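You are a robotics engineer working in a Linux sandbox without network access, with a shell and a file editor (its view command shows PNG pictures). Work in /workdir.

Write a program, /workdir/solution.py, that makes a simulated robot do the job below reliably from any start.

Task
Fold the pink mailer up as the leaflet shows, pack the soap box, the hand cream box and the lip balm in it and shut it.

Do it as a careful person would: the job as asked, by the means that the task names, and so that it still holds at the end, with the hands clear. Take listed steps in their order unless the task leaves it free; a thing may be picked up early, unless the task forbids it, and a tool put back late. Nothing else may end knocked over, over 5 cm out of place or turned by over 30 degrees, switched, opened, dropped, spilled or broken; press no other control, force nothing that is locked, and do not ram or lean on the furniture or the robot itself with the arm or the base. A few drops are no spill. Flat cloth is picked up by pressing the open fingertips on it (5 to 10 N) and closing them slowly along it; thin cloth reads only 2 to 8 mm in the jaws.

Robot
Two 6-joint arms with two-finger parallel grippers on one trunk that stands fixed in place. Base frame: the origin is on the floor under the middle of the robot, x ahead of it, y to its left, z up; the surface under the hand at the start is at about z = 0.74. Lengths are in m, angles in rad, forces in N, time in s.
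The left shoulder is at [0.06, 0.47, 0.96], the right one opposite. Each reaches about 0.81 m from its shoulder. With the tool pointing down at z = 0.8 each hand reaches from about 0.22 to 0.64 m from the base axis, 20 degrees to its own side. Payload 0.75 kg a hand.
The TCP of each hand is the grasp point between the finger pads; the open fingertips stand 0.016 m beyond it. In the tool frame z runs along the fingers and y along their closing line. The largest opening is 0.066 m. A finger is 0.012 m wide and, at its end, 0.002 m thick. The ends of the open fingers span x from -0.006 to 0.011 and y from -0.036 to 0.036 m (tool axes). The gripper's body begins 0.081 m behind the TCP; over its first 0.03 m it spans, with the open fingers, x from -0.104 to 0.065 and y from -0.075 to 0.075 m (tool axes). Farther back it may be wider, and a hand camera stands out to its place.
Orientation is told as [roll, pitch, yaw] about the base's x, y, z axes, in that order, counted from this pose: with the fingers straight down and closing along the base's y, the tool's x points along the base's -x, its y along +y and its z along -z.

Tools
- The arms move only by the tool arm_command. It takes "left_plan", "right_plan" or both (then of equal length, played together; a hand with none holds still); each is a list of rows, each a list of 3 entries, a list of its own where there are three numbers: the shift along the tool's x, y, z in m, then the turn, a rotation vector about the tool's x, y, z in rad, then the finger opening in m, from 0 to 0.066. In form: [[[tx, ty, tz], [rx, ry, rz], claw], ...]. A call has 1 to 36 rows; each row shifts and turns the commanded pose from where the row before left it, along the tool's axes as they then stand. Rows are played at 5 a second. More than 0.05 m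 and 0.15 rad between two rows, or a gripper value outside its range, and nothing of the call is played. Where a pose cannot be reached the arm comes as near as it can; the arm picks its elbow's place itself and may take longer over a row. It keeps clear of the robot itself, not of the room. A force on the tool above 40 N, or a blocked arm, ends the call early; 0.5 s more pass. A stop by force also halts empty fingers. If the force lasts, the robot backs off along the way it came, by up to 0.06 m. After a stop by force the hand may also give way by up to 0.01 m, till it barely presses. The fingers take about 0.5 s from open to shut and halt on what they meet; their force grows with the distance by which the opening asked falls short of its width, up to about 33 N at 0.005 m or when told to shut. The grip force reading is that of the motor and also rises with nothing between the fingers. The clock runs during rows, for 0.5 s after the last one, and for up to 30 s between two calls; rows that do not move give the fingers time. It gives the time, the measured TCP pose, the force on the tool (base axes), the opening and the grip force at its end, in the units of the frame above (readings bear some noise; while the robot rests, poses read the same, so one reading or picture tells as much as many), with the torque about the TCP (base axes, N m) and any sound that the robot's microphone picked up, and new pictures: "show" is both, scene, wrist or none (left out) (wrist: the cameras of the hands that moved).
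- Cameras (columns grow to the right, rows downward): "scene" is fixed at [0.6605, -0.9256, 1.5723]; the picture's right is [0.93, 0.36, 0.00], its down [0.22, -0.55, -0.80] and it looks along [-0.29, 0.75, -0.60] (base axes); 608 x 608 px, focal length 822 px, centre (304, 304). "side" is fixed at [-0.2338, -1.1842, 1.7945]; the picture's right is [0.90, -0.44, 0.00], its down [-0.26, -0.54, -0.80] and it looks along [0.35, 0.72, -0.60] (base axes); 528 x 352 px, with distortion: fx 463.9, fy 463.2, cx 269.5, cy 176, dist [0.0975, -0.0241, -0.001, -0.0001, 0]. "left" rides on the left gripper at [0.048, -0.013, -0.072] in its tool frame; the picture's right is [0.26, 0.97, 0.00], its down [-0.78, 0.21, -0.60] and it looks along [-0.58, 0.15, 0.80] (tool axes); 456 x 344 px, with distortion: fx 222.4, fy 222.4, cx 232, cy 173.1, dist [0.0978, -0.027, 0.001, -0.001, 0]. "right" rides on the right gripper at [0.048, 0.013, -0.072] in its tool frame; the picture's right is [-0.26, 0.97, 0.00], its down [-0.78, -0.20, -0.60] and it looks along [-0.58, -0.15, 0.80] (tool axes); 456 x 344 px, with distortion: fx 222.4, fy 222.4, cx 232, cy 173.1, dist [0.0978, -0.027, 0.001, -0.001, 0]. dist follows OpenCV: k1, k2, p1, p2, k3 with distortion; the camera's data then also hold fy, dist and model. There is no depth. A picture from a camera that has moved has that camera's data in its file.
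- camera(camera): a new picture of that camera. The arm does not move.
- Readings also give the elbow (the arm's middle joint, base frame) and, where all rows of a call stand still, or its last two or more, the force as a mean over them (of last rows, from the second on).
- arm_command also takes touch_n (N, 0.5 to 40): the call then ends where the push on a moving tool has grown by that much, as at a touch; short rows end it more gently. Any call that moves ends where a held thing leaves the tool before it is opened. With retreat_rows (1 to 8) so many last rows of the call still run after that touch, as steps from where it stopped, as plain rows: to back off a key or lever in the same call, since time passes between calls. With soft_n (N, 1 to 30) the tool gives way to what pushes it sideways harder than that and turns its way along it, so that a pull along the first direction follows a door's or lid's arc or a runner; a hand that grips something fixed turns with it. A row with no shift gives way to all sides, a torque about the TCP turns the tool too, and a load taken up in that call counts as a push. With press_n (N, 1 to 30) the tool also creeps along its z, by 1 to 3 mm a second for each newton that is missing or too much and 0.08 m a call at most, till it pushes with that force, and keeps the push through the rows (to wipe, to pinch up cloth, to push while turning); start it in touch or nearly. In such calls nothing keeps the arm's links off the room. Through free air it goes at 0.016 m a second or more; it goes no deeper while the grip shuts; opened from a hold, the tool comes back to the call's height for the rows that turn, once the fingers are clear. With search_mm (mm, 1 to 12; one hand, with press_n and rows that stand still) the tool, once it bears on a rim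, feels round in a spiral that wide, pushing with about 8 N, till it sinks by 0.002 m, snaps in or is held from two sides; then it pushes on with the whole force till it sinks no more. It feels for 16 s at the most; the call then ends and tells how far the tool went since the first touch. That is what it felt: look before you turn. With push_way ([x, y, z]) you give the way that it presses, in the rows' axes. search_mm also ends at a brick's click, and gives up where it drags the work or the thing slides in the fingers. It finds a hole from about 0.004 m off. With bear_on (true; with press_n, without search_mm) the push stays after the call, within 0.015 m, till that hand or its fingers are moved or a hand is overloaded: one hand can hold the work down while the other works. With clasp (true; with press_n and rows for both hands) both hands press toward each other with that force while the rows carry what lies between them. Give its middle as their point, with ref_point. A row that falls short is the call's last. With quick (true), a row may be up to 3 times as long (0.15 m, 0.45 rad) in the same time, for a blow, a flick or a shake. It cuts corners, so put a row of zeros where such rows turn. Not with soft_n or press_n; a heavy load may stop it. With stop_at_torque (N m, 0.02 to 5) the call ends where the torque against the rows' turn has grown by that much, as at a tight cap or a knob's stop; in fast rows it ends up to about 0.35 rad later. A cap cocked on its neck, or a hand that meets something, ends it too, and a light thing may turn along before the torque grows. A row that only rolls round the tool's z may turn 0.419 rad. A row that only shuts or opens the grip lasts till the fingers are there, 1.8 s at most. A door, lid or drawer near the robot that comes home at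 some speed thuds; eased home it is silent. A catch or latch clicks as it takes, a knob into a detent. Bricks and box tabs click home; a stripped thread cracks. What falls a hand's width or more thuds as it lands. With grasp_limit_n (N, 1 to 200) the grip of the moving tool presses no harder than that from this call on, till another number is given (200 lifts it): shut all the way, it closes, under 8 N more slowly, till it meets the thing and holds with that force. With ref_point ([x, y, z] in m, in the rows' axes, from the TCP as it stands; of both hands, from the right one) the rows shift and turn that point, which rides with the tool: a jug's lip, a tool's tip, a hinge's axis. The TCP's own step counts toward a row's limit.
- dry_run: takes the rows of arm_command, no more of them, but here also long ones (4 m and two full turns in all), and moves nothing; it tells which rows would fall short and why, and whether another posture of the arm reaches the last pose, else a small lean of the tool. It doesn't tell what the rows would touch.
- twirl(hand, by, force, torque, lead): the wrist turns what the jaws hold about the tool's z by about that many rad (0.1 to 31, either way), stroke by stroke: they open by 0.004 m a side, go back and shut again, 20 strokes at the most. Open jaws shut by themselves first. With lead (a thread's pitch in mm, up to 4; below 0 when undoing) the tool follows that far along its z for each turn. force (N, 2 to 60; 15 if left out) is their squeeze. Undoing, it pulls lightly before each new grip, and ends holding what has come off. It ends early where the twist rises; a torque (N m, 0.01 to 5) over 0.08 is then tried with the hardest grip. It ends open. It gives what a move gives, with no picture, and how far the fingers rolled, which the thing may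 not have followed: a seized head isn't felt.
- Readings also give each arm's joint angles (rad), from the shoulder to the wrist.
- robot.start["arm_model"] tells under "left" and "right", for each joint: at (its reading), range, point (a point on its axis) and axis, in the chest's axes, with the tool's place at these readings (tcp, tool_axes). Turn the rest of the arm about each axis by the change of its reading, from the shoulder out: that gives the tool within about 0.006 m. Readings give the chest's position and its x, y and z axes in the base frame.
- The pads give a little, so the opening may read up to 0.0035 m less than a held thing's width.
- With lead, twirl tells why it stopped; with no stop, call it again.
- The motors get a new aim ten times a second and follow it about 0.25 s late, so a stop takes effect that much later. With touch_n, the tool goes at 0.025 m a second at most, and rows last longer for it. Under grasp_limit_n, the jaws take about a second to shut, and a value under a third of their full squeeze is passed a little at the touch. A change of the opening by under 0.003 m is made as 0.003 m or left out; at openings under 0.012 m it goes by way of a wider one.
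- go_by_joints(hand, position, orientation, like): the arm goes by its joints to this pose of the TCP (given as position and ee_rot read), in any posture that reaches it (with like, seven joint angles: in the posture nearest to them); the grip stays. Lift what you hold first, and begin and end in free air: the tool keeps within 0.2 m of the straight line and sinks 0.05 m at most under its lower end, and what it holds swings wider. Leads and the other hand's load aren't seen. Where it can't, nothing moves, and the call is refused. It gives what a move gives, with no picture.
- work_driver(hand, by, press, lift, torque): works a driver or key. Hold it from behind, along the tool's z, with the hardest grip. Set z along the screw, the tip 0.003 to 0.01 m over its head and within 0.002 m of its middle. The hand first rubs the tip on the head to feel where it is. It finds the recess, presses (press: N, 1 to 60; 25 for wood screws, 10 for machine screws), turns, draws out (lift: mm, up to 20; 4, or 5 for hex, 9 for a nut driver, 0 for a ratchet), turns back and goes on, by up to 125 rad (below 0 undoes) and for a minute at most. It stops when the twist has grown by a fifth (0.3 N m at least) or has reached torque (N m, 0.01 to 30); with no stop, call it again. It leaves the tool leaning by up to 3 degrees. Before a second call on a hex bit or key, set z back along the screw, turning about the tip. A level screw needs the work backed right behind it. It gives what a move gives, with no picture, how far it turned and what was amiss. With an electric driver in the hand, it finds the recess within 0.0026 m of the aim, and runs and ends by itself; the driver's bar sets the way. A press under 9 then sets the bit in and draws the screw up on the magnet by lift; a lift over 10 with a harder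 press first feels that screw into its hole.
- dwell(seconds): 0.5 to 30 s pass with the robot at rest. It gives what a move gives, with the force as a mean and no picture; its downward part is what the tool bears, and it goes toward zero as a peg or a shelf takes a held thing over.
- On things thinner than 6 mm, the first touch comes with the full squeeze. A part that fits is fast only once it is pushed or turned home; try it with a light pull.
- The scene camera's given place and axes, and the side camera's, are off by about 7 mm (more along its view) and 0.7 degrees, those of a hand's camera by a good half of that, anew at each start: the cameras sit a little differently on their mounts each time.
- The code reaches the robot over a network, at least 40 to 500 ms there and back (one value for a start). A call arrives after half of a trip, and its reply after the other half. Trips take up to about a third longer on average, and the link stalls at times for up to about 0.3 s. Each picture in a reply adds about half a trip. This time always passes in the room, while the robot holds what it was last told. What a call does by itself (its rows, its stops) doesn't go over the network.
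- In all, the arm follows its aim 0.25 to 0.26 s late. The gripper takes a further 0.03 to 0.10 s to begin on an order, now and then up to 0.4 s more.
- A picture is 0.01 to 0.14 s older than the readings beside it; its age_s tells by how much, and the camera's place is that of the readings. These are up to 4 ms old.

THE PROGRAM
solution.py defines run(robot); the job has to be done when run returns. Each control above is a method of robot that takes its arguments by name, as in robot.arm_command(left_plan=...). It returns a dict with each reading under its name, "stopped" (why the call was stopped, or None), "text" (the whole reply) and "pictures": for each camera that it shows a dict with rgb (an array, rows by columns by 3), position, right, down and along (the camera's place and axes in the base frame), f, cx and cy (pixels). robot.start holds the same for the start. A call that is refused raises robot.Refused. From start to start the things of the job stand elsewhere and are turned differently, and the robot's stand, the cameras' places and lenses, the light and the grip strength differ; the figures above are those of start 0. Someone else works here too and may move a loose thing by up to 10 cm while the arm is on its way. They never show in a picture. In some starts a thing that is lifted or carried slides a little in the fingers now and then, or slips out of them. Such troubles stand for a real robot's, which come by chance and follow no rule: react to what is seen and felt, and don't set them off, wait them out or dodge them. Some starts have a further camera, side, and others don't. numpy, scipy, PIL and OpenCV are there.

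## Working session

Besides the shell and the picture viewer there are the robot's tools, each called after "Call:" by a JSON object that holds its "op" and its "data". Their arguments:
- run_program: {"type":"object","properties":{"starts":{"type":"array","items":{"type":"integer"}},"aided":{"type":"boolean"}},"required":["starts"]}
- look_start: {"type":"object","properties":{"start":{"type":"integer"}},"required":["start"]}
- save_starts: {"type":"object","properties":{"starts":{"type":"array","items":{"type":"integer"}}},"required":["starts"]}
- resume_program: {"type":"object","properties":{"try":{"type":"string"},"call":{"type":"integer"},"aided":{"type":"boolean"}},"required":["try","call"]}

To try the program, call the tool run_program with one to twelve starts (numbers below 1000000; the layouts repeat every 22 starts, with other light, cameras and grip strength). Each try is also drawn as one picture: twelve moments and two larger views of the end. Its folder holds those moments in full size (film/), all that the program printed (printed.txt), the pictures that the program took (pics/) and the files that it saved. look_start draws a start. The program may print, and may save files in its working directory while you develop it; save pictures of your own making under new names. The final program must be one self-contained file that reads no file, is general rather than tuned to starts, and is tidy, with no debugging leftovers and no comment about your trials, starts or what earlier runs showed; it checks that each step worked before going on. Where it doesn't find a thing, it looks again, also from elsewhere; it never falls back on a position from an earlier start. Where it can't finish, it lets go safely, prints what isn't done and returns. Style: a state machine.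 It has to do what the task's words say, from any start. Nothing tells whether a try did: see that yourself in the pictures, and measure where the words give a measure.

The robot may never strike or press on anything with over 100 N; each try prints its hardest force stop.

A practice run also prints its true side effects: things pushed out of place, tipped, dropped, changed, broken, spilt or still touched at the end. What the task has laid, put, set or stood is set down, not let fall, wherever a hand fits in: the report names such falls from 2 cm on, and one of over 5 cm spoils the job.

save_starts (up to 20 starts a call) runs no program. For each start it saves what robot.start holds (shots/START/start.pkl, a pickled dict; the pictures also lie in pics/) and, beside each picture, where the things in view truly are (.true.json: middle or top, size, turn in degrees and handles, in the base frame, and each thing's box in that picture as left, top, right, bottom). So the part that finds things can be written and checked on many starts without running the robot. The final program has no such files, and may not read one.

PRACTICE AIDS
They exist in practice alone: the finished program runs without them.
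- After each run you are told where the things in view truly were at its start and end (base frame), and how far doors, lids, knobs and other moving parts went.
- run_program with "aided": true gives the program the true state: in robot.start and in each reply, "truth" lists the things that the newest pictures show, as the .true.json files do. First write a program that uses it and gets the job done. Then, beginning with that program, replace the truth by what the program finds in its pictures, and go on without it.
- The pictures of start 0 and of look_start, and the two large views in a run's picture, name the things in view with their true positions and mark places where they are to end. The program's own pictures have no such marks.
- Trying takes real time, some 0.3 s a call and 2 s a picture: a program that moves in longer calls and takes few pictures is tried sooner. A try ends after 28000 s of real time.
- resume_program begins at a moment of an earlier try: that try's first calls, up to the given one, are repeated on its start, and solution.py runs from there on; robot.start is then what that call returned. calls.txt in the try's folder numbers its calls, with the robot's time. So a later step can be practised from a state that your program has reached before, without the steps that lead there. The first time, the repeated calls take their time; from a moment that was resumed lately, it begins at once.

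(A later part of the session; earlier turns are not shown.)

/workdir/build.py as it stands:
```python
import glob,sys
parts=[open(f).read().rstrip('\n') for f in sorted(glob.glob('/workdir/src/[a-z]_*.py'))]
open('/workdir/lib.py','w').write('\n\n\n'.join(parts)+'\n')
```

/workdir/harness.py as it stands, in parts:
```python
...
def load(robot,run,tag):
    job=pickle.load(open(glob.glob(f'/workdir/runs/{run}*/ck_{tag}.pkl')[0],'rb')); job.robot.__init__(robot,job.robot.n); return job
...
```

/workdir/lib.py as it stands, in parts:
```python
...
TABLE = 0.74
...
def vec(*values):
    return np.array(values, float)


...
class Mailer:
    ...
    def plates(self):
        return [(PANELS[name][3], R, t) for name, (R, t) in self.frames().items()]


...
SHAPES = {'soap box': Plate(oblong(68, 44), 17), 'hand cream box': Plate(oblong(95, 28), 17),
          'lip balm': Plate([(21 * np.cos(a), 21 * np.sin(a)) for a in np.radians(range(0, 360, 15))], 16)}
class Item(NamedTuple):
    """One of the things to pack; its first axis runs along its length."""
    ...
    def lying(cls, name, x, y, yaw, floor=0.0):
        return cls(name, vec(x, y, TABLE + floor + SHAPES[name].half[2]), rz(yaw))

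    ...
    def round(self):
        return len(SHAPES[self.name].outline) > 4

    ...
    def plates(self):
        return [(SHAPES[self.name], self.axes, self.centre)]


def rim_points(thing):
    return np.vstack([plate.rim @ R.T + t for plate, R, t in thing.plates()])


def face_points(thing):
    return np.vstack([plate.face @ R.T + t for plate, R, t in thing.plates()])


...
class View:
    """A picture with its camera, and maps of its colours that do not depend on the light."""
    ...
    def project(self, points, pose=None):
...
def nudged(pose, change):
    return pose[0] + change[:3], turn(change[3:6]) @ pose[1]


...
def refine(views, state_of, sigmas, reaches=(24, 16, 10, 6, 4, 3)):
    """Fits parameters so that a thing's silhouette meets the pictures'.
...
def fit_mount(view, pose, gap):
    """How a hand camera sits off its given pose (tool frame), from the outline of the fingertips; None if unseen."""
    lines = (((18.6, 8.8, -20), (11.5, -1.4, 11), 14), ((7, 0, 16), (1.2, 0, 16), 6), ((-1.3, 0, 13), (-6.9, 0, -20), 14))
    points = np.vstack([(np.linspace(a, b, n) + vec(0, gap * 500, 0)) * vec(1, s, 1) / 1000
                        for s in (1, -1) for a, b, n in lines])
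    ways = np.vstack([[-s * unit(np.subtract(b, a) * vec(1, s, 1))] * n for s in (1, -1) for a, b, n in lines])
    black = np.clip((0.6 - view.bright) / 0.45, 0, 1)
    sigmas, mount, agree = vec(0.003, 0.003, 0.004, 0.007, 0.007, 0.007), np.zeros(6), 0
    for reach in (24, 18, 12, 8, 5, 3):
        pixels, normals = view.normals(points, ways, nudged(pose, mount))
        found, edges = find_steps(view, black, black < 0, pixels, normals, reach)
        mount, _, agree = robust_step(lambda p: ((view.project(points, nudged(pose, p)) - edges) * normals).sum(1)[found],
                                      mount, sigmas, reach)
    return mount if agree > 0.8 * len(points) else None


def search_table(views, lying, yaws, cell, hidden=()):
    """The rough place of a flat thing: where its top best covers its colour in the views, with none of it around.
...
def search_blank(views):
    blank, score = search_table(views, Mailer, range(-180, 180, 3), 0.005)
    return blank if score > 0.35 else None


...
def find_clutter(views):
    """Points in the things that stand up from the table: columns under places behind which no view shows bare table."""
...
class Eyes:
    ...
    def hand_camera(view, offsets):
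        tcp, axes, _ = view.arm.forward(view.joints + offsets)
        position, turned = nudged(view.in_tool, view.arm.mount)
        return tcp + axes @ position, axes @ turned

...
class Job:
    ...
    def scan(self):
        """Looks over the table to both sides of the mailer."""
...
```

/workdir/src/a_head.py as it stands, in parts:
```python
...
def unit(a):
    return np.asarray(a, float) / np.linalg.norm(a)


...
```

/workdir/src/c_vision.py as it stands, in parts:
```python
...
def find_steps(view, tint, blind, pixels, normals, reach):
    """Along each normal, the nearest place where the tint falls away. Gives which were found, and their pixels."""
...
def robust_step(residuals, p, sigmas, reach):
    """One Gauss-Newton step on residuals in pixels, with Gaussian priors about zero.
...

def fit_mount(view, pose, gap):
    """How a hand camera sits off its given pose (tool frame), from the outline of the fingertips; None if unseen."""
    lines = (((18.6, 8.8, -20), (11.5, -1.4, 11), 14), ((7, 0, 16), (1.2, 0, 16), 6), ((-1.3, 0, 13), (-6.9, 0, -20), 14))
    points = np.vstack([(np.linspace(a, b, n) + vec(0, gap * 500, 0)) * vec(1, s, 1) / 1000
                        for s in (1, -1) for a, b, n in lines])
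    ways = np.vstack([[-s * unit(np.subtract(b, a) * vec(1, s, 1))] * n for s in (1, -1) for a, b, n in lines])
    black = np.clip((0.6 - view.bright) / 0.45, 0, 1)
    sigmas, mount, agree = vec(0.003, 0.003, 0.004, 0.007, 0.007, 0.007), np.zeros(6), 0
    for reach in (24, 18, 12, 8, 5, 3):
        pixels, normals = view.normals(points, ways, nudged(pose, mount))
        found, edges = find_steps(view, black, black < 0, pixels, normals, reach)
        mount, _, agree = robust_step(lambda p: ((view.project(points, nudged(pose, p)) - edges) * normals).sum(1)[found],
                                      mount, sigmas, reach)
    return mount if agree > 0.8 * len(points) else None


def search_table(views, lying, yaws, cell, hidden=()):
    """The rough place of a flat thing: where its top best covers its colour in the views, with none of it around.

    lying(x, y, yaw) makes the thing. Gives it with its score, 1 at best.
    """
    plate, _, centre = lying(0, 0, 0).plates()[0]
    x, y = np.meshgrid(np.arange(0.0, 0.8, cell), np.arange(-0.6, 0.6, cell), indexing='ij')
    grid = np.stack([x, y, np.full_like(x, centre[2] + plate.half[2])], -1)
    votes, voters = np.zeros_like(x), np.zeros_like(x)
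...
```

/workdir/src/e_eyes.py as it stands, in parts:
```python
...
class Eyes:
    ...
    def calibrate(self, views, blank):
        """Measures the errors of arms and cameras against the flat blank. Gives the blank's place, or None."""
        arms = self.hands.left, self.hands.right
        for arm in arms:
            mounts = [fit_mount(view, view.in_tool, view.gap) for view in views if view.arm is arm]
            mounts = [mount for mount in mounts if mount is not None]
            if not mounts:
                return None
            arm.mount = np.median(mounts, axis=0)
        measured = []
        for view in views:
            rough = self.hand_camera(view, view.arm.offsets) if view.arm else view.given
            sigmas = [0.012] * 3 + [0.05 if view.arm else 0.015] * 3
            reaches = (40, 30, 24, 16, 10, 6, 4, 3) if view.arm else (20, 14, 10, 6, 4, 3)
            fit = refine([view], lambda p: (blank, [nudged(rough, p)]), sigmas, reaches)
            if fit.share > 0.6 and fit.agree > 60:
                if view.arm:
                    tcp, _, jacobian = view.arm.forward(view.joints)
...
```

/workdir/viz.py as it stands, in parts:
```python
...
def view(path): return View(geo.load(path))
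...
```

Call:
{"op": "run_program", "data": {"starts": [2,3,7,8,10,20]}}

```text
start 2: the program ran to its end; ended at 54 s after 33 calls; force stops 0; side effects: none; picture: runs/060_start2/film.png
truly, at the start (base frame, m): pink mailer middle [0.277, 0.09, 0.741], turned -119.0 degrees; soap box middle [0.502, -0.235, 0.748], turned 113.0 degrees; pink mailer inside top [0.281, 0.088, 0.743], turned -119.0 degrees; hand cream box middle [0.36, -0.227, 0.748], turned -76.0 degrees; lip balm middle [0.374, 0.407, 0.748], turned 75.0 degrees; pink mailer right lid wing middle [0.375, -0.092, 0.741], turned to 0.0 degrees (shut 90.0, open 0.0); pink mailer right back ear middle [0.294, -0.057, 0.741], turned to 0.0 degrees (shut 90.0, open 0.0); caddy handle middle [0.325, -0.355, 0.812], turned -180.0 degrees; pink mailer right wall top middle [0.196, -0.054, 0.741], turned to 0.0 degrees (shut 90.0, open 0.0); pink mailer right inner wall middle [0.18, -0.084, 0.741], turned to 0.0 degrees (shut 90.0, open 0.0); pink mailer right outer wall middle [0.213, -0.023, 0.741], turned to -0.0 degrees (shut 90.0, open 0.0); pink mailer lid middle [0.429, 0.005, 0.741], turned to -0.0 degrees (shut 90.0, open 0.0); pink mailer back wall middle [0.354, 0.047, 0.741], turned to -0.0 degrees (shut 90.0, open 0.0); pink mailer front wall middle [0.201, 0.133, 0.741], turned to 0.0 degrees (shut 90.0, open 0.0); pink mailer tuck flap middle [0.501, -0.036, 0.741], turned to -0.0 degrees (shut 90.0, open 0.0); pink mailer left outer wall middle [0.341, 0.203, 0.741], turned to -0.0 degrees (shut 90.0, open 0.0)
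truly, at the end (base frame, m): pink mailer middle [0.277, 0.09, 0.741], turned -119.0 degrees; soap box middle [0.502, -0.235, 0.748], turned 113.0 degrees; pink mailer inside top [0.281, 0.088, 0.743], turned -119.0 degrees; hand cream box middle [0.36, -0.227, 0.748], turned -76.0 degrees; lip balm middle [0.374, 0.407, 0.748], turned 75.0 degrees; caddy handle middle [0.325, -0.355, 0.812], turned -180.0 degrees; pink mailer left inner wall middle [0.375, 0.264, 0.741], turned to 0.0 degrees (shut 90.0, open 0.0); orange bottle middle [0.405, -0.415, 0.782], turned -90.0 degrees; pink mailer left wall top middle [0.358, 0.234, 0.741], turned to 0.0 degrees (shut 90.0, open 0.0); pink mailer left front ear middle [0.26, 0.237, 0.741], turned to -0.0 degrees (shut 90.0, open 0.0); pink mailer left outer wall middle [0.341, 0.203, 0.741], turned to -0.0 degrees (shut 90.0, open 0.0); purple cap middle [0.295, -0.435, 0.754], turned -180.0 degrees; purple bottle middle [0.405, -0.49, 0.782], turned -90.0 degrees; pink mailer left back ear middle [0.411, 0.152, 0.741], turned to 0.0 degrees (shut 90.0, open 0.0); green cap middle [0.295, -0.505, 0.754], turned -180.0 degrees; pink mailer front wall middle [0.201, 0.133, 0.741], turned to 0.0 degrees (shut 90.0, open 0.0)
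truly, parts that move: pink mailer right lid wing turns from 90 (shut) to 0 (open) degrees: 0 at the start, 0 to 0 on the way, 0 at the end; pink mailer right back ear turns from 90 (shut) to 0 (open) degrees: 0 at the start, 0 to 0 on the way, 0 at the end; pink mailer right wall top turns from 90 (shut) to 0 (open) degrees: 0 at the start, 0 to 0 on the way, 0 at the end; pink mailer right inner wall turns from 90 (shut) to 0 (open) degrees: 0 at the start, 0 to 0 on the way, 0 at the end; pink mailer right outer wall turns from 90 (shut) to 0 (open) degrees: -0 at the start, -0 to -0 on the way, -0 at the end; pink mailer lid turns from 90 (shut) to 0 (open) degrees: -0 at the start, -0 to -0 on the way, -0 at the end; pink mailer back wall turns from 90 (shut) to 0 (open) degrees: -0 at the start, -0 to -0 on the way, -0 at the end; pink mailer front wall turns from 90 (shut) to 0 (open) degrees: 0 at the start, 0 to 0 on the way, 0 at the end

start 3: the program ran to its end; ended at 53 s after 33 calls; force stops 0; side effects: none; picture: runs/060_start3/film.png
truly, at the start (base frame, m): pink mailer middle [0.351, -0.08, 0.741], turned -59.0 degrees; soap box middle [0.307, -0.333, 0.748], turned 51.0 degrees; pink mailer inside top [0.354, -0.078, 0.743], turned -59.0 degrees; hand cream box middle [0.65, -0.157, 0.748], turned 40.0 degrees; lip balm middle [0.495, 0.374, 0.748], turned 134.0 degrees; caddy handle middle [0.375, -0.405, 0.812], turned 180.0 degrees; pink mailer right front ear middle [0.338, -0.228, 0.741], turned to -0.0 degrees (shut 90.0, open 0.0); pink mailer right outer wall middle [0.418, -0.192, 0.741], turned to -0.0 degrees (shut 90.0, open 0.0); pink mailer right wall top middle [0.435, -0.222, 0.741], turned to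 0.0 degrees (shut 90.0, open 0.0); pink mailer right inner wall middle [0.453, -0.251, 0.741], turned to 0.0 degrees (shut 90.0, open 0.0); pink mailer front wall middle [0.276, -0.125, 0.741], turned to 0.0 degrees (shut 90.0, open 0.0); pink mailer right back ear middle [0.487, -0.139, 0.741], turned to 0.0 degrees (shut 90.0, open 0.0); pink mailer left back ear middle [0.364, 0.067, 0.741], turned to 0.0 degrees (shut 90.0, open 0.0); pink mailer left wall top middle [0.266, 0.061, 0.741], turned to 0.0 degrees (shut 90.0, open 0.0); pink mailer left inner wall middle [0.249, 0.091, 0.741], turned to 0.0 degrees (shut 90.0, open 0.0); pink mailer left outer wall middle [0.284, 0.031, 0.741], turned to -0.0 degrees (shut 90.0, open 0.0)
truly, at the end (base frame, m): pink mailer middle [0.351, -0.08, 0.741], turned -59.0 degrees; soap box middle [0.307, -0.333, 0.748], turned 51.0 degrees; pink mailer inside top [0.354, -0.078, 0.743], turned -59.0 degrees; hand cream box middle [0.65, -0.157, 0.748], turned 40.0 degrees; lip balm middle [0.495, 0.374, 0.748], turned 134.0 degrees; caddy handle middle [0.375, -0.405, 0.812], turned 180.0 degrees; pink mailer right front ear middle [0.338, -0.228, 0.741], turned to -0.0 degrees (shut 90.0, open 0.0); pink mailer right wall top middle [0.435, -0.222, 0.741], turned to 0.0 degrees (shut 90.0, open 0.0); pink mailer right inner wall middle [0.453, -0.251, 0.741], turned to 0.0 degrees (shut 90.0, open 0.0); pink mailer right outer wall middle [0.418, -0.192, 0.741], turned to -0.0 degrees (shut 90.0, open 0.0); purple cap middle [0.345, -0.485, 0.754], turned 180.0 degrees; orange bottle middle [0.455, -0.465, 0.782], turned -90.0 degrees; pink mailer front wall middle [0.276, -0.125, 0.741], turned to 0.0 degrees (shut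 90.0, open 0.0); pink mailer left inner wall middle [0.249, 0.091, 0.741], turned to 0.0 degrees (shut 90.0, open 0.0); pink mailer right back ear middle [0.487, -0.139, 0.741], turned to 0.0 degrees (shut 90.0, open 0.0); pink mailer left lid wing middle [0.444, 0.104, 0.741], turned to 0.0 degrees (shut 90.0, open 0.0)
truly, parts that move: pink mailer right front ear turns from 90 (shut) to 0 (open) degrees: -0 at the start, -0 to -0 on the way, -0 at the end; pink mailer right outer wall turns from 90 (shut) to 0 (open) degrees: -0 at the start, -0 to -0 on the way, -0 at the end; pink mailer right wall top turns from 90 (shut) to 0 (open) degrees: 0 at the start, 0 to 0 on the way, 0 at the end; pink mailer right inner wall turns from 90 (shut) to 0 (open) degrees: 0 at the start, 0 to 0 on the way, 0 at the end; pink mailer front wall turns from 90 (shut) to 0 (open) degrees: 0 at the start, 0 to 0 on the way, 0 at the end; pink mailer right back ear turns from 90 (shut) to 0 (open) degrees: 0 at the start, 0 to 0 on the way, 0 at the end; pink mailer left back ear turns from 90 (shut) to 0 (open) degrees: 0 at the start, 0 to 0 on the way, 0 at the end; pink mailer left wall top turns from 90 (shut) to 0 (open) degrees: 0 at the start, 0 to 0 on the way, 0 at the end

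start 7: the program ran to its end; ended at 58 s after 33 calls; force stops 0; side effects: none; picture: runs/060_start7/film.png
truly, at the start (base frame, m): pink mailer middle [0.304, 0.03, 0.741], turned -102.0 degrees; soap box middle [0.313, -0.315, 0.748], turned 43.0 degrees; pink mailer inside top [0.308, 0.029, 0.743], turned -102.0 degrees; hand cream box middle [0.394, -0.226, 0.748], turned 86.0 degrees; lip balm middle [0.484, 0.231, 0.748], turned -93.0 degrees; pink mailer right back ear middle [0.363, -0.106, 0.741], turned to 0.0 degrees (shut 90.0, open 0.0); pink mailer front wall middle [0.219, 0.049, 0.741], turned to 0.0 degrees (shut 90.0, open 0.0); pink mailer right wall top middle [0.269, -0.131, 0.741], turned to 0.0 degrees (shut 90.0, open 0.0); pink mailer right outer wall middle [0.276, -0.097, 0.741], turned to -0.0 degrees (shut 90.0, open 0.0); pink mailer right inner wall middle [0.261, -0.165, 0.741], turned to 0.0 degrees (shut 90.0, open 0.0); pink mailer left outer wall middle [0.332, 0.157, 0.741], turned to -0.0 degrees (shut 90.0, open 0.0); pink mailer left front ear middle [0.246, 0.165, 0.741], turned to -0.0 degrees (shut 90.0, open 0.0); pink mailer back wall middle [0.391, 0.011, 0.741], turned to -0.0 degrees (shut 90.0, open 0.0); pink mailer left wall top middle [0.34, 0.191, 0.741], turned to 0.0 degrees (shut 90.0, open 0.0); pink mailer right lid wing middle [0.451, -0.116, 0.741], turned to 0.0 degrees (shut 90.0, open 0.0); pink mailer left back ear middle [0.415, 0.128, 0.741], turned to 0.0 degrees (shut 90.0, open 0.0)
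truly, at the end (base frame, m): pink mailer middle [0.304, 0.03, 0.741], turned -102.0 degrees; soap box middle [0.313, -0.315, 0.748], turned 43.0 degrees; pink mailer inside top [0.308, 0.029, 0.743], turned -102.0 degrees; hand cream box middle [0.394, -0.226, 0.748], turned 86.0 degrees; lip balm middle [0.484, 0.231, 0.748], turned -93.0 degrees; caddy handle middle [0.375, -0.405, 0.812], turned 180.0 degrees; pink mailer left inner wall middle [0.347, 0.224, 0.741], turned to 0.0 degrees (shut 90.0, open 0.0); pink mailer left wall top middle [0.34, 0.191, 0.741], turned to 0.0 degrees (shut 90.0, open 0.0); pink mailer left outer wall middle [0.332, 0.157, 0.741], turned to -0.0 degrees (shut 90.0, open 0.0); pink mailer right inner wall middle [0.261, -0.165, 0.741], turned to 0.0 degrees (shut 90.0, open 0.0); pink mailer left front ear middle [0.246, 0.165, 0.741], turned to -0.0 degrees (shut 90.0, open 0.0); purple cap middle [0.345, -0.485, 0.754], turned 180.0 degrees; orange bottle middle [0.455, -0.465, 0.782], turned -90.0 degrees; pink mailer right wall top middle [0.269, -0.131, 0.741], turned to 0.0 degrees (shut 90.0, open 0.0); pink mailer right back ear middle [0.363, -0.106, 0.741], turned to 0.0 degrees (shut 90.0, open 0.0); pink mailer left back ear middle [0.415, 0.128, 0.741], turned to 0.0 degrees (shut 90.0, open 0.0)
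truly, parts that move: pink mailer right back ear turns from 90 (shut) to 0 (open) degrees: 0 at the start, 0 to 0 on the way, 0 at the end; pink mailer front wall turns from 90 (shut) to 0 (open) degrees: 0 at the start, 0 to 0 on the way, 0 at the end; pink mailer right wall top turns from 90 (shut) to 0 (open) degrees: 0 at the start, 0 to 0 on the way, 0 at the end; pink mailer right outer wall turns from 90 (shut) to 0 (open) degrees: -0 at the start, -0 to -0 on the way, -0 at the end; pink mailer right inner wall turns from 90 (shut) to 0 (open) degrees: 0 at the start, 0 to 0 on the way, 0 at the end; pink mailer left outer wall turns from 90 (shut) to 0 (open) degrees: -0 at the start, -0 to -0 on the way, -0 at the end; pink mailer left front ear turns from 90 (shut) to 0 (open) degrees: -0 at the start, -0 to -0 on the way, -0 at the end; pink mailer back wall turns from 90 (shut) to 0 (open) degrees: -0 at the start, -0 to -0 on the way, -0 at the end

start 8: the program ran to its end; ended at 57 s after 33 calls; force stops 0; side effects: none; picture: runs/060_start8/film.png
truly, at the start (base frame, m): pink mailer middle [0.278, -0.046, 0.741], turned -74.0 degrees; soap box middle [0.308, -0.387, 0.748], turned -10.0 degrees; pink mailer inside top [0.281, -0.045, 0.743], turned -74.0 degrees; hand cream box middle [0.403, -0.319, 0.748], turned -75.0 degrees; lip balm middle [0.344, 0.384, 0.748], turned 117.0 degrees; caddy handle middle [0.325, -0.455, 0.812], turned 180.0 degrees; pink mailer right inner wall middle [0.331, -0.238, 0.741], turned to 0.0 degrees (shut 90.0, open 0.0); pink mailer right wall top middle [0.322, -0.205, 0.741], turned to 0.0 degrees (shut 90.0, open 0.0); pink mailer right back ear middle [0.393, -0.138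, 0.741], turned to 0.0 degrees (shut 90.0, open 0.0); pink mailer right outer wall middle [0.312, -0.171, 0.741], turned to -0.0 degrees (shut 90.0, open 0.0); pink mailer right lid wing middle [0.476, -0.105, 0.741], turned to 0.0 degrees (shut 90.0, open 0.0); pink mailer left outer wall middle [0.243, 0.079, 0.741], turned to -0.0 degrees (shut 90.0, open 0.0); pink mailer right front ear middle [0.226, -0.185, 0.741], turned to -0.0 degrees (shut 90.0, open 0.0); pink mailer back wall middle [0.363, -0.022, 0.741], turned to -0.0 degrees (shut 90.0, open 0.0); pink mailer left back ear middle [0.329, 0.093, 0.741], turned to 0.0 degrees (shut 90.0, open 0.0); pink mailer left wall top middle [0.234, 0.113, 0.741], turned to 0.0 degrees (shut 90.0, open 0.0)
truly, at the end (base frame, m): pink mailer middle [0.278, -0.046, 0.741], turned -74.0 degrees; soap box middle [0.308, -0.387, 0.748], turned -10.0 degrees; pink mailer inside top [0.281, -0.045, 0.743], turned -74.0 degrees; hand cream box middle [0.403, -0.319, 0.748], turned -75.0 degrees; lip balm middle [0.344, 0.384, 0.748], turned 117.0 degrees; caddy handle middle [0.325, -0.455, 0.812], turned 180.0 degrees; pink mailer right inner wall middle [0.331, -0.238, 0.741], turned to 0.0 degrees (shut 90.0, open 0.0); pink mailer right wall top middle [0.322, -0.205, 0.741], turned to 0.0 degrees (shut 90.0, open 0.0); pink mailer right outer wall middle [0.312, -0.171, 0.741], turned to -0.0 degrees (shut 90.0, open 0.0); pink mailer right front ear middle [0.226, -0.185, 0.741], turned to -0.0 degrees (shut 90.0, open 0.0); pink mailer right back ear middle [0.393, -0.138, 0.741], turned to 0.0 degrees (shut 90.0, open 0.0); pink mailer left inner wall middle [0.224, 0.146, 0.741], turned to 0.0 degrees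 (shut 90.0, open 0.0); orange bottle middle [0.405, -0.515, 0.782], turned -90.0 degrees; pink mailer left wall top middle [0.234, 0.113, 0.741], turned to 0.0 degrees (shut 90.0, open 0.0); pink mailer left back ear middle [0.329, 0.093, 0.741], turned to 0.0 degrees (shut 90.0, open 0.0); pink mailer left lid wing middle [0.417, 0.107, 0.741], turned to 0.0 degrees (shut 90.0, open 0.0)
truly, parts that move: pink mailer right inner wall turns from 90 (shut) to 0 (open) degrees: 0 at the start, 0 to 0 on the way, 0 at the end; pink mailer right wall top turns from 90 (shut) to 0 (open) degrees: 0 at the start, 0 to 0 on the way, 0 at the end; pink mailer right back ear turns from 90 (shut) to 0 (open) degrees: 0 at the start, 0 to 0 on the way, 0 at the end; pink mailer right outer wall turns from 90 (shut) to 0 (open) degrees: -0 at the start, -0 to -0 on the way, -0 at the end; pink mailer right lid wing turns from 90 (shut) to 0 (open) degrees: 0 at the start, 0 to 0 on the way, 0 at the end; pink mailer left outer wall turns from 90 (shut) to 0 (open) degrees: -0 at the start, -0 to -0 on the way, -0 at the end; pink mailer right front ear turns from 90 (shut) to 0 (open) degrees: -0 at the start, -0 to -0 on the way, -0 at the end; pink mailer back wall turns from 90 (shut) to 0 (open) degrees: -0 at the start, -0 to -0 on the way, -0 at the end

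start 10: the program ran to its end; ended at 52 s after 33 calls; force stops 0; side effects: none; picture: runs/060_start10/film.png
truly, at the start (base frame, m): pink mailer middle [0.366, -0.082, 0.741], turned -68.0 degrees; soap box middle [0.434, -0.366, 0.748], turned -6.0 degrees; pink mailer inside top [0.37, -0.081, 0.743], turned -68.0 degrees; hand cream box middle [0.558, -0.224, 0.748], turned -140.0 degrees; lip balm middle [0.571, 0.208, 0.748], turned -119.0 degrees; pink mailer left wall top middle [0.304, 0.071, 0.741], turned to 0.0 degrees (shut 90.0, open 0.0); pink mailer left inner wall middle [0.292, 0.103, 0.741], turned to 0.0 degrees (shut 90.0, open 0.0); pink mailer left outer wall middle [0.317, 0.038, 0.741], turned to -0.0 degrees (shut 90.0, open 0.0); pink mailer left back ear middle [0.401, 0.061, 0.741], turned to 0.0 degrees (shut 90.0, open 0.0); pink mailer right front ear middle [0.33, -0.226, 0.741], turned to -0.0 degrees (shut 90.0, open 0.0); pink mailer right outer wall middle [0.415, -0.203, 0.741], turned to -0.0 degrees (shut 90.0, open 0.0); pink mailer right wall top middle [0.428, -0.235, 0.741], turned to 0.0 degrees (shut 90.0, open 0.0); pink mailer left front ear middle [0.241, -0.003, 0.741], turned to -0.0 degrees (shut 90.0, open 0.0); pink mailer left lid wing middle [0.487, 0.085, 0.741], turned to 0.0 degrees (shut 90.0, open 0.0); pink mailer right inner wall middle [0.44, -0.267, 0.741], turned to 0.0 degrees (shut 90.0, open 0.0); caddy handle middle [0.425, -0.455, 0.812], turned 180.0 degrees
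truly, at the end (base frame, m): pink mailer middle [0.366, -0.082, 0.741], turned -68.0 degrees; soap box middle [0.434, -0.366, 0.748], turned -6.0 degrees; pink mailer inside top [0.37, -0.081, 0.743], turned -68.0 degrees; hand cream box middle [0.558, -0.224, 0.748], turned -140.0 degrees; lip balm middle [0.571, 0.208, 0.748], turned -119.0 degrees; caddy handle middle [0.425, -0.455, 0.812], turned 180.0 degrees; pink mailer right front ear middle [0.33, -0.226, 0.741], turned to -0.0 degrees (shut 90.0, open 0.0); pink mailer right inner wall middle [0.44, -0.267, 0.741], turned to 0.0 degrees (shut 90.0, open 0.0); pink mailer right wall top middle [0.428, -0.235, 0.741], turned to 0.0 degrees (shut 90.0, open 0.0); pink mailer right outer wall middle [0.415, -0.203, 0.741], turned to -0.0 degrees (shut 90.0, open 0.0); pink mailer front wall middle [0.285, -0.115, 0.741], turned to 0.0 degrees (shut 90.0, open 0.0); pink mailer left inner wall middle [0.292, 0.103, 0.741], turned to 0.0 degrees (shut 90.0, open 0.0); pink mailer right back ear middle [0.491, -0.161, 0.741], turned to 0.0 degrees (shut 90.0, open 0.0); purple cap middle [0.395, -0.535, 0.754], turned 180.0 degrees; pink mailer left wall top middle [0.304, 0.071, 0.741], turned to 0.0 degrees (shut 90.0, open 0.0); orange bottle middle [0.505, -0.515, 0.782], turned -90.0 degrees
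truly, parts that move: pink mailer left wall top turns from 90 (shut) to 0 (open) degrees: 0 at the start, 0 to 0 on the way, 0 at the end; pink mailer left inner wall turns from 90 (shut) to 0 (open) degrees: 0 at the start, 0 to 0 on the way, 0 at the end; pink mailer left outer wall turns from 90 (shut) to 0 (open) degrees: -0 at the start, -0 to -0 on the way, -0 at the end; pink mailer left back ear turns from 90 (shut) to 0 (open) degrees: 0 at the start, 0 to 0 on the way, 0 at the end; pink mailer right front ear turns from 90 (shut) to 0 (open) degrees: -0 at the start, -0 to -0 on the way, -0 at the end; pink mailer right outer wall turns from 90 (shut) to 0 (open) degrees: -0 at the start, -0 to -0 on the way, -0 at the end; pink mailer right wall top turns from 90 (shut) to 0 (open) degrees: 0 at the start, 0 to 0 on the way, 0 at the end; pink mailer left front ear turns from 90 (shut) to 0 (open) degrees: -0 at the start, -0 to -0 on the way, -0 at the end

start 20: the program ran to its end; ended at 58 s after 33 calls; force stops 0; side effects: none; picture: runs/060_start20/film.png
truly, at the start (base frame, m): pink mailer middle [0.285, -0.093, 0.741], turned -100.0 degrees; soap box middle [0.394, -0.422, 0.748], turned -130.0 degrees; pink mailer inside top [0.288, -0.094, 0.743], turned -100.0 degrees; hand cream box middle [0.483, -0.278, 0.748], turned 51.0 degrees; lip balm middle [0.267, 0.373, 0.748], turned 112.0 degrees; pink mailer left wall top middle [0.312, 0.069, 0.741], turned to 0.0 degrees (shut 90.0, open 0.0); pink mailer left outer wall middle [0.306, 0.035, 0.741], turned to -0.0 degrees (shut 90.0, open 0.0); pink mailer left back ear middle [0.39, 0.01, 0.741], turned to 0.0 degrees (shut 90.0, open 0.0); pink mailer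 left inner wall middle [0.318, 0.103, 0.741], turned to 0.0 degrees (shut 90.0, open 0.0); caddy handle middle [0.325, -0.455, 0.812], turned 180.0 degrees; pink mailer left front ear middle [0.219, 0.039, 0.741], turned to -0.0 degrees (shut 90.0, open 0.0); pink mailer left lid wing middle [0.475, -0.014, 0.741], turned to 0.0 degrees (shut 90.0, open 0.0); pink mailer back wall middle [0.371, -0.108, 0.741], turned to -0.0 degrees (shut 90.0, open 0.0); pink mailer front wall middle [0.198, -0.079, 0.741], turned to 0.0 degrees (shut 90.0, open 0.0); pink mailer lid middle [0.457, -0.122, 0.741], turned to -0.0 degrees (shut 90.0, open 0.0); orange bottle middle [0.405, -0.515, 0.782], turned -90.0 degrees
truly, at the end (base frame, m): pink mailer middle [0.285, -0.093, 0.741], turned -100.0 degrees; soap box middle [0.394, -0.422, 0.748], turned -130.0 degrees; pink mailer inside top [0.288, -0.094, 0.743], turned -100.0 degrees; hand cream box middle [0.483, -0.278, 0.748], turned 51.0 degrees; lip balm middle [0.267, 0.373, 0.748], turned 112.0 degrees; caddy handle middle [0.325, -0.455, 0.812], turned 180.0 degrees; pink mailer right inner wall middle [0.251, -0.29, 0.741], turned to 0.0 degrees (shut 90.0, open 0.0); pink mailer right back ear middle [0.35, -0.226, 0.741], turned to 0.0 degrees (shut 90.0, open 0.0); pink mailer right wall top middle [0.257, -0.256, 0.741], turned to 0.0 degrees (shut 90.0, open 0.0); pink mailer right outer wall middle [0.263, -0.222, 0.741], turned to -0.0 degrees (shut 90.0, open 0.0); pink mailer right lid wing middle [0.439, -0.231, 0.741], turned to 0.0 degrees (shut 90.0, open 0.0); orange bottle middle [0.405, -0.515, 0.782], turned -90.0 degrees; pink mailer back wall middle [0.371, -0.108, 0.741], turned to -0.0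 degrees (shut 90.0, open 0.0); pink mailer left inner wall middle [0.318, 0.103, 0.741], turned to 0.0 degrees (shut 90.0, open 0.0); purple cap middle [0.295, -0.535, 0.754], turned 180.0 degrees; pink mailer lid middle [0.457, -0.122, 0.741], turned to -0.0 degrees (shut 90.0, open 0.0)
truly, parts that move: pink mailer left wall top turns from 90 (shut) to 0 (open) degrees: 0 at the start, 0 to 0 on the way, 0 at the end; pink mailer left outer wall turns from 90 (shut) to 0 (open) degrees: -0 at the start, -0 to -0 on the way, -0 at the end; pink mailer left back ear turns from 90 (shut) to 0 (open) degrees: 0 at the start, 0 to 0 on the way, 0 at the end; pink mailer left inner wall turns from 90 (shut) to 0 (open) degrees: 0 at the start, 0 to 0 on the way, 0 at the end; pink mailer left front ear turns from 90 (shut) to 0 (open) degrees: -0 at the start, -0 to -0 on the way, -0 at the end; pink mailer left lid wing turns from 90 (shut) to 0 (open) degrees: 0 at the start, 0 to 0 on the way, 0 at the end; pink mailer back wall turns from 90 (shut) to 0 (open) degrees: -0 at the start, -0 to -0 on the way, -0 at the end; pink mailer front wall turns from 90 (shut) to 0 (open) degrees: 0 at the start, 0 to 0 on the way, 0 at the end
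```

```bash
cd /workdir
cat > exp.py <<'E'
import pickle,json,glob,numpy as np,time,lib,harness
from lib import *
lib.log=lambda *a:print(*a,end=' ') if a[0]=='   fit' else None
ims=[]
for k in (2,3,7,8,10,20):
    L={}
    for f in glob.glob(f'shots/{k}/**/*.true.json',recursive=True):
        T=json.load(open(f)); L.update({t['name']:t for t in (T if isinstance(T,list) else T.get('things',T))})
    V,W=pickle.load(open(f'runs/060_start{k}/scan.pkl','rb')); j=pickle.load(open(f'runs/060_start{k}/ck_scan.pkl','rb')); b=j.mailer; m=L['pink mailer']
    t0=time.time(); j.clutter=find_clutter(W); print('%d: M %.0f %.0f %.0f'%(k,(b.x-m['centre'][0])*1e3,(b.y-m['centre'][1])*1e3,b.yaw-m['yaw']-90),len(j.clutter),'%.1fs'%(time.time()-t0))
    for n in SHAPES:
        it,sc=search_table(W,lambda *p:Item.lying(n,*p),range(0,180,6) if n!='lip balm' else [0],.0025,b.plates() if n=='lip balm' else ())
        j.items[n]=it; print('  %.2f'%sc,(it.centre[:2]-L[n]['centre'][:2])*1e3,'%3.0f'%((it.yaw-L[n]['yaw']+90)%180-90 if n!='lip balm' else 0),end=' ')
    print()
    im=np.full((330,600,3),255,np.uint8); P=lambda p:(int((.6-p[1])*500),int((.75-p[0])*500))
    for p in face_points(b): cv2.circle(im,P(p),1,(200,150,255),-1)
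    for p in j.clutter[np.argsort(j.clutter[:,2])]: cv2.circle(im,P(p),2,(0,int(255-(p[2]-TABLE)*1600),int((p[2]-TABLE)*1600)),-1)
    for it in j.items.values():
        for p in rim_points(it): cv2.circle(im,P(p),1,(255,0,0),-1)
    ims.append(im)
cv2.imwrite('v/a.png',np.vstack([np.hstack(ims[:3]),np.hstack(ims[3:]),np.hstack([cv2.resize(v.rgb[:,:,::-1],(600,450)) for v in W[3:6]])]))
E
python3 exp.py
```

```text
2: M 9 1 0 10409 0.1s
  0.45 [ 5.5 -0. ]   7   0.56 [ 5.  -0.5]   4   0.72 [6.  0.5]   0 
3: M -0 -0 -0 8605 0.1s
  0.54 [ 0.5 -2. ]   3   0.76 [-2.5 -5.5]   2   0.72 [ 2.5 -1.5]   0 Traceback (most recent call last):
  File "/workdir/exp.py", line 10, in <module>
    t0=time.time(); j.clutter=find_clutter(W); print('%d: M %.0f %.0f %.0f'%(k,(b.x-m['centre'][0])*1e3,(b.y-m['centre'][1])*1e3,b.yaw-m['yaw']-90),len(j.clutter),'%.1fs'%(time.time()-t0))
                                                                                ^^^
AttributeError: 'NoneType' object has no attribute 'x'
```

View /workdir/v/a.png

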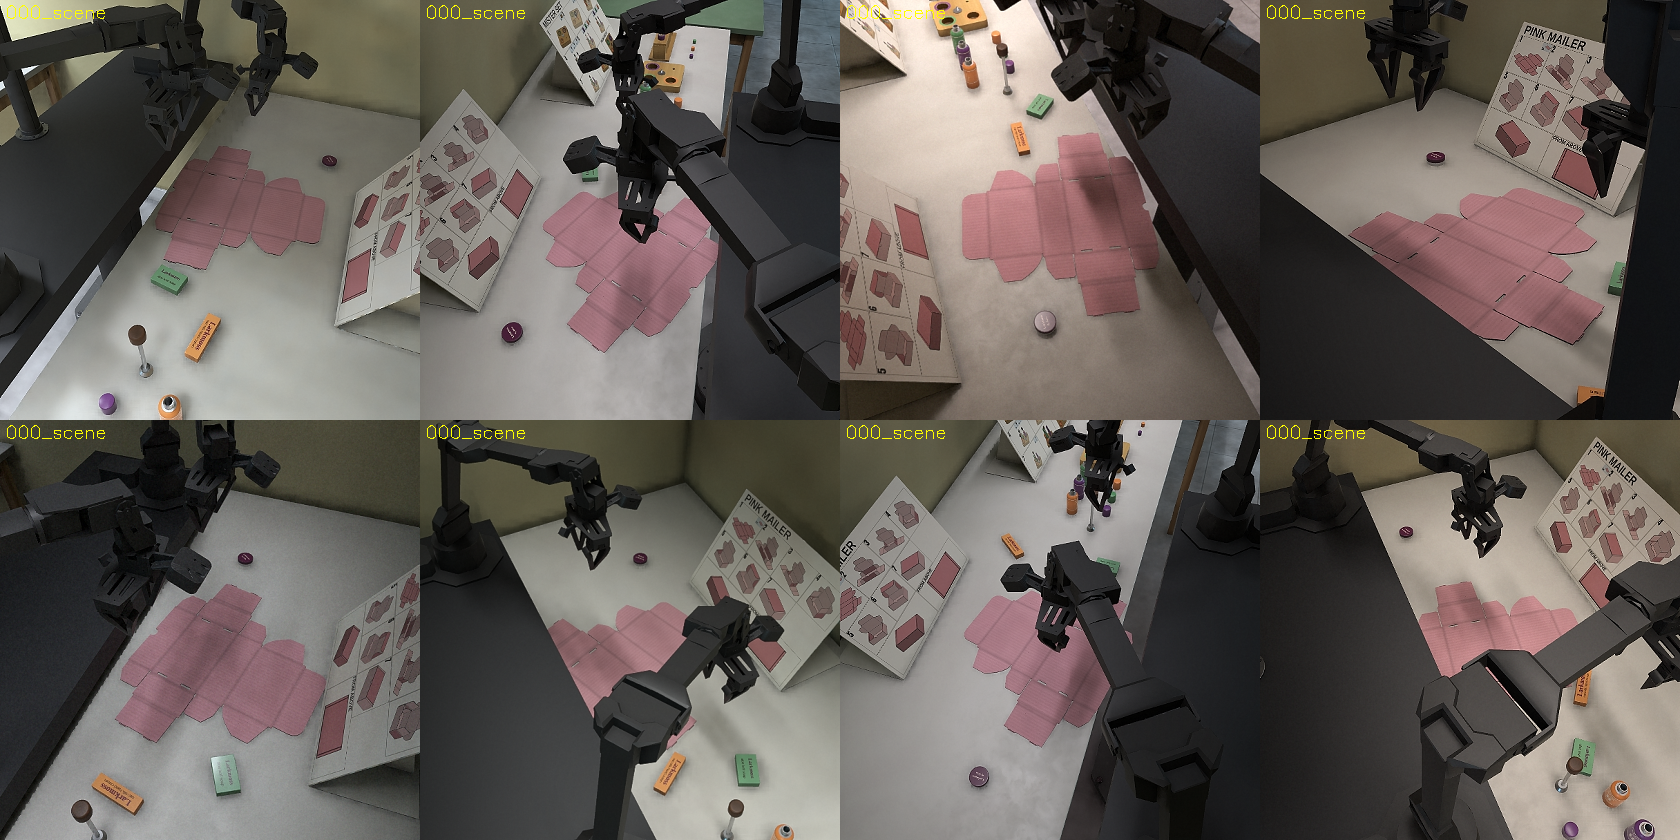

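```bash
cd /workdir && cp exp.py t13.py && cat > exp.py <<'E'
import pickle,json,glob,numpy as np,time,lib,harness
from lib import *
np.set_printoptions(precision=1,suppress=True)
for k in (2,3,7,8,10,20):
    V,W=pickle.load(open(f'runs/060_start{k}/scan.pkl','rb')); j=pickle.load(open(f'runs/060_start{k}/ck_scan.pkl','rb'))
    st=pickle.load(open(f'shots/{k}/start.pkl','rb')); b=search_blank([View(p) for p in st['pictures'].values()])
    s=f'{k} ok={j.mailer is not None} '
    for v in V:
        if v.arm:
            m=fit_mount(v,v.in_tool,v.gap); rough=j.eyes.hand_camera(v,np.zeros(6))
            fit=refine([v],lambda p:(b,[nudged(rough,p)]),[.012]*3+[.05]*3,(40,30,24,16,10,6,4,3)); s+=f"{'M' if m is not None else '-'}{fit.share:.2f}/{fit.agree} "
    print(s, np.degrees(j.left.calibrated),np.degrees(j.right.calibrated))
    if k==7: cv2.imwrite('v/a.png',np.vstack([np.hstack([v.rgb[:,:,::-1] for v in V[i:i+4]]) for i in(2,6)]))
E
python3 exp.py
```

```text
2 ok=True M0.92/232 M0.87/246 M0.97/227 M0.81/279 M0.79/232 M0.78/217 M0.93/222 -0.84/239  [ 0.2  0.1 -0.2 -0.6 -2.2  1.5] [-0.9  0.4 -0.7  1.5 -1.1 -1.4]
3 ok=True M0.78/220 M0.75/197 M0.93/227 M0.84/324 M0.91/261 M0.85/258 -0.95/252 M0.85/330  [ 0.5  0.5 -0.7 -1.2  0.1  0. ] [-0.3 -0.5  0.7  1.8 -1.  -0.5]
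7 ok=False -0.92/250 -0.75/237 -0.85/284 -0.88/299 -0.84/238 M0.72/240 -0.85/239 M0.76/278  [0. 0. 0. 0. 0. 0.] [0. 0. 0. 0. 0. 0.]
8 ok=True -0.75/205 M0.74/273 M0.91/240 M0.79/265 -0.92/239 M0.78/241 -0.82/244 -0.84/336  [ 1.1 -0.1  0.3 -1.7 -1.4  4. ] [ 1.2  0.9 -1.1 -3.   1.8  0.5]
10 ok=True M0.79/227 M0.85/214 M0.92/240 M0.87/318 M0.83/250 M0.73/219 M0.83/245 M0.83/311  [-0.7 -0.2  0.3  2.4 -0.3 -1.4] [ 0.3 -0.7  0.9  0.3 -1.1 -4.1]
20 ok=True M0.89/247 M0.76/214 M0.82/219 M0.92/285 -0.82/232 M0.65/248 -0.83/247 -0.84/295  [ 1.  -0.4  0.9 -1.5 -1.8  6.8] [ 0.5  0.2 -0.7 -0.6  1.5  1. ]
```

```bash
cd /workdir && cat > exp.py <<'E'
import pickle,json,glob,numpy as np,time,lib,harness,inspect
from lib import *
np.set_printoptions(precision=1,suppress=True)
src=inspect.getsource(fit_mount).replace("return mount if agree > 0.8 * len(points) else None","return mount,agree,view.project(points,nudged(pose,mount)),edges,found"); exec(src)
ims=[]
for k in (7,8,20):
    V,W=pickle.load(open(f'runs/060_start{k}/scan.pkl','rb'))
    for i,v in enumerate([v for v in V+W if v.arm]):
        m,a,px,e,f=fit_mount(v,v.in_tool,v.gap)
        if i in(0,1,4,6,8,11): print(k,v.name,a,m*[1e3,1e3,1e3,57,57,57],end=' | ')
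        if i in (0,6):
            im=cv2.resize(v.rgb[:,:,::-1],None,fx=1.3,fy=1.3)
            for p,q,ok in zip(px,e,f): cv2.circle(im,tuple(np.int32(p*1.3)),1,(0,255,0),-1); ok and cv2.circle(im,tuple(np.int32(q*1.3)),1,(0,0,255),-1)
            ims.append(im[100:])
    print()
cv2.imwrite('v/a.png',np.vstack([np.hstack(ims[:3]),np.hstack(ims[3:])]))
E
python3 exp.py
```

```text
7 left 47 [-1.8 -5.5  0.4  0.4 -0.  -0.2] | 7 left 44 [-3.  -6.1  0.5  0.4  0.  -0.2] | 7 right 41 [ 1.4  1.3 -2.5 -0.1  0.1  0.1] | 7 right 48 [ 0.7  3.  -2.3 -0.2  0.   0.1] | 7 left 50 [-3.2 -5.8  0.8  0.4 -0.1 -0.2] | 7 right 55 [ 1.2  2.2 -2.7 -0.2  0.1  0.1] | 
8 left 52 [-0.2  0.3 -0.3  0.1 -0.   0. ] | 8 left 66 [-1.  -0.3 -0.6  0.2  0.  -0.1] | 8 right 41 [ 4.  -1.3  0.4 -0.   0.1  0.1] | 8 right 42 [ 4.  -0.1  0.7 -0.1  0.1  0.1] | 8 left 64 [-0.8 -0.2 -1.1  0.1  0.  -0. ] | 8 right 62 [ 4.4 -0.4 -0.1 -0.3  0.1  0.3] | 
20 left 63 [-5.6  3.   4.4  0.1 -0.  -0.1] | 20 left 56 [-5.3  2.1  4.   0.1 -0.   0. ] | 20 right 53 [ 5.9  2.1 -3.1 -0.2  0.1  0.2] | 20 right 46 [ 5.5  2.4 -3.2 -0.1  0.1  0.1] | 20 left 64 [-6.6  2.4  3.9  0.1 -0.  -0.1] | 20 right 54 [ 4.9  3.  -3.7 -0.1  0.1  0.1] | 
```

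View /workdir/v/a.png

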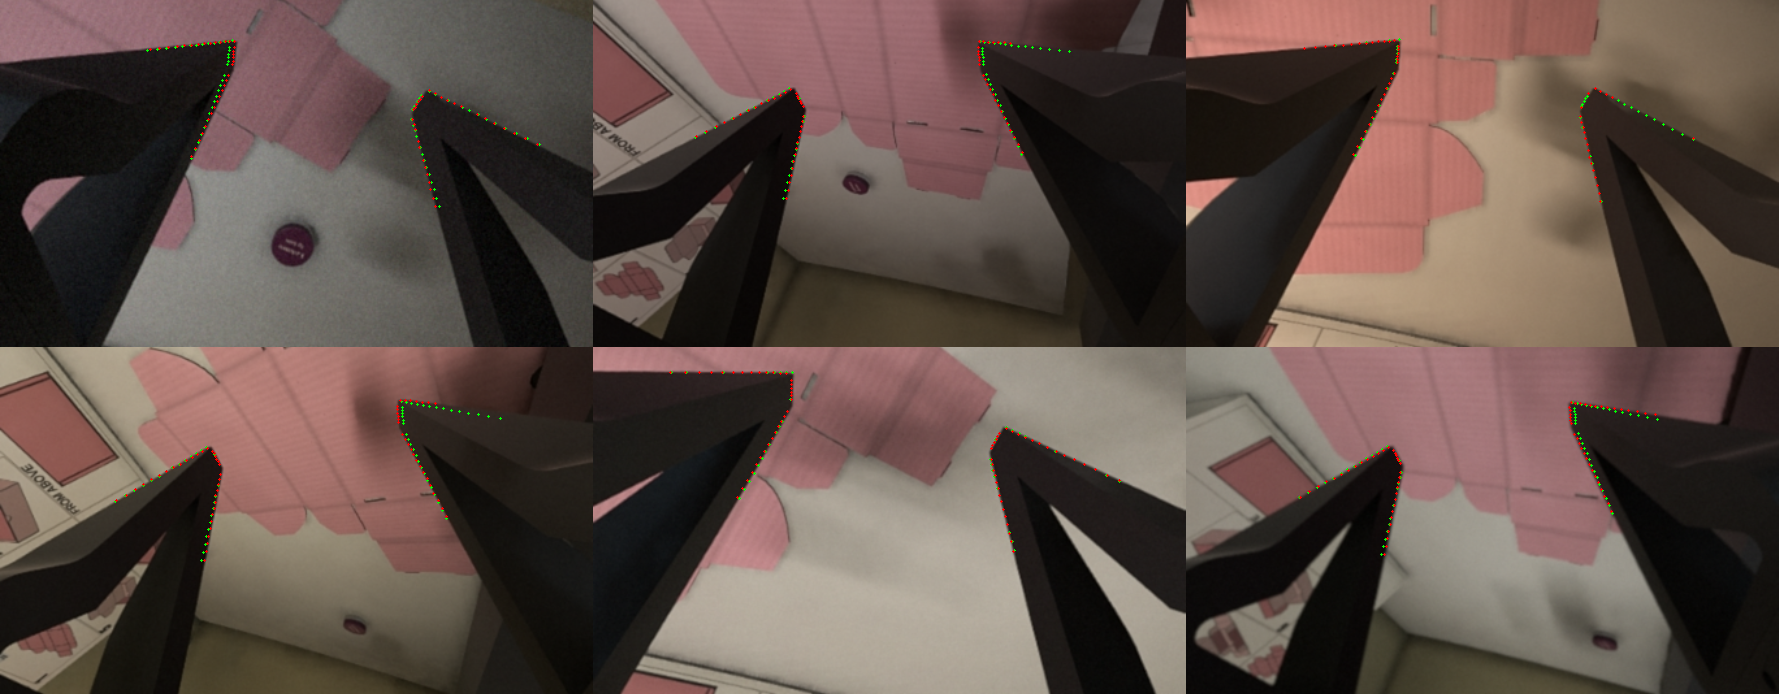

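```bash
cd /workdir && python3 - <<'E'
p='/workdir/src/c_vision.py'; s=open(p).read()
a=s.index("def fit_mount"); b=s.index("def search_table")
s=s[:a]+'''def fit_mount(views):
    """How a hand camera sits off its given pose (tool frame), from the outline of the fingertips; None if unseen."""
    lines = (((18.6, 8.8, -20), (11.5, -1.4, 11), 14), ((7, 0, 16), (1.2, 0, 16), 6), ((-1.3, 0, 13), (-6.9, 0, -20), 14))
    ways = np.vstack([[-s * unit(np.subtract(b, a) * vec(1, s, 1))] * n for s in (1, -1) for a, b, n in lines])
    finger = np.vstack([np.linspace(a, b, n) for a, b, n in lines]) / 1000

    def outline(view, p):
        points = finger + vec(0, (view.gap + p[6]) / 2, 0)
        return view.normals(np.vstack([points, points * (1, -1, 1)]), ways, nudged(view.in_tool, p))

    sigmas, values, agree = vec(0.003, 0.003, 0.004, 0.007, 0.007, 0.007, 0.0015), np.zeros(7), 0
    for reach in (24, 18, 12, 8, 5, 3):
        lines_seen = [outline(view, values) for view in views]
        steps = [find_steps(view, np.clip((0.6 - view.bright) / 0.45, 0, 1), view.bright < 0, *line, reach)
                 for view, line in zip(views, lines_seen)]

        def residuals(p):
            return np.concatenate([((outline(view, p)[0] - edges) * normals).sum(1)[found]
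                                   for view, (_, normals), (found, edges) in zip(views, lines_seen, steps)])

        values, _, agree = robust_step(residuals, values, sigmas, reach)
    log('   mount', round(agree / len(ways) / len(views), 2), values * [1e3, 1e3, 1e3, 57, 57, 57, 1e3], [round(v.gap * 1e3) for v in views])
    return values[:6] if agree > 0.5 * len(ways) * len(views) else None


'''+s[b:]
open(p,'w').write(s)
p='/workdir/src/e_eyes.py'; s=open(p).read()
a=s.index("            mounts = [fit_mount"); b=s.index("        measured = []")
s=s[:a]+"""            mount = fit_mount([view for view in views if view.arm is arm])
            if mount is None:
                return None
            arm.mount = mount
"""+s[b:]
open(p,'w').write(s)
E
python3 build.py; python3 - <<'E'
s=open('/workdir/t13.py').read()
s=s.replace("b=j.mailer; m=","""m=L['pink mailer']
    for v in V+W: v.arm=v.arm and getattr(j,v.arm.hand)
    for a in j.left,j.right: a.offsets=np.zeros(6)
    j.eyes.room=dict.fromkeys(j.eyes.room)
    b=j.mailer=j.eyes.calibrate(V,search_blank(V))
    for v in W: v.pose=j.eyes.hand_camera(v,v.arm.offsets) if v.arm else j.eyes.room[v.name] or v.given
    m=""").replace("a[0]=='   fit'","a[0] in('   fit','   mount')").replace("    im=np.full","    pickle.dump((j,W),open(f'v/job{k}.pkl','wb'))\n    im=np.full")
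open('/workdir/t13.py','w').write(s)
E
python3 t13.py
```

```text
   mount 0.86 [-1.6  1.7 -2.7  0.4  0.  -0.2  0.4] [66, 66, 66, 66]    mount 0.59 [-0.9 -5.6  4.6  0.   0.1  0.2  0.7] [66, 66, 66, 66] 2: M 9 1 0 10502 0.1s
  0.47 [5.5 2.5]   7   0.57 [ 5.  -0.5]   4   0.70 [6.  0.5]   0 
   mount 0.67 [-0.6  3.2  1.2 -0.1  0.2  0.   0.7] [66, 66, 66, 66]    mount 0.84 [-0.3 -2.5  3.8 -0.5  0.   0.5  1.7] [66, 66, 66, 66] 3: M -0 -1 -0 8604 0.1s
  0.53 [ 0.5 -2. ]   3   0.74 [-2.5 -5.5]   2   0.71 [ 2.5 -1.5]   0 
   mount 0.68 [-1.6 -6.1  0.   0.8  0.  -0.6 -0.2] [66, 66, 66, 66]    mount 0.51 [ 0.7  2.2 -3.2 -0.1  0.1 -0.  -0.7] [66, 66, 66, 66] 7: M -1 0 -1 9136 0.1s
  0.64 [-0.5  2.5]  -1   0.32 [-1.5  3.5]  -8   0.46 [ 198.5 -246. ]   0 
   mount 0.65 [-0.6 -0.1 -0.3  0.1  0.1  0.   0.2] [66, 66, 66, 66]    mount 0.58 [ 4.1 -0.7  0.1 -0.1  0.2  0.2 -0.8] [66, 66, 66, 66] 8: M -2 -0 -1 9225 0.1s
  0.62 [-3.  2.]  -2   0.53 [-3.   1.5]   3   0.66 [ 1.  -1.5]   0 
   mount 0.65 [-3.8  2.2  4.4  0.2 -0.1 -0.   1.8] [66, 66, 66, 66]    mount 0.76 [-0.5 -1.8 -1.5 -0.4  0.1  0.6  0.2] [66, 66, 66, 66] 10: M -1 -2 -0 13987 0.1s
  0.55 [-4.  -1.5]   0   0.79 [-3.  -3.5]   2   0.70 [-1. -3.]   0 
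   mount 0.66 [-4.7  2.   2.6  0.1  0.1 -0.1  1.3] [66, 66, 66, 66]    mount 0.82 [ 5.3  2.2 -3.3 -0.6  0.1  0.4 -1.4] [66, 66, 66, 66] 20: M -1 3 0 6288 0.1s
  0.62 [-1.5  7. ]   4   0.73 [-3.  3.]  -3   0.44 [ 0.5 -0.5]   0 
```

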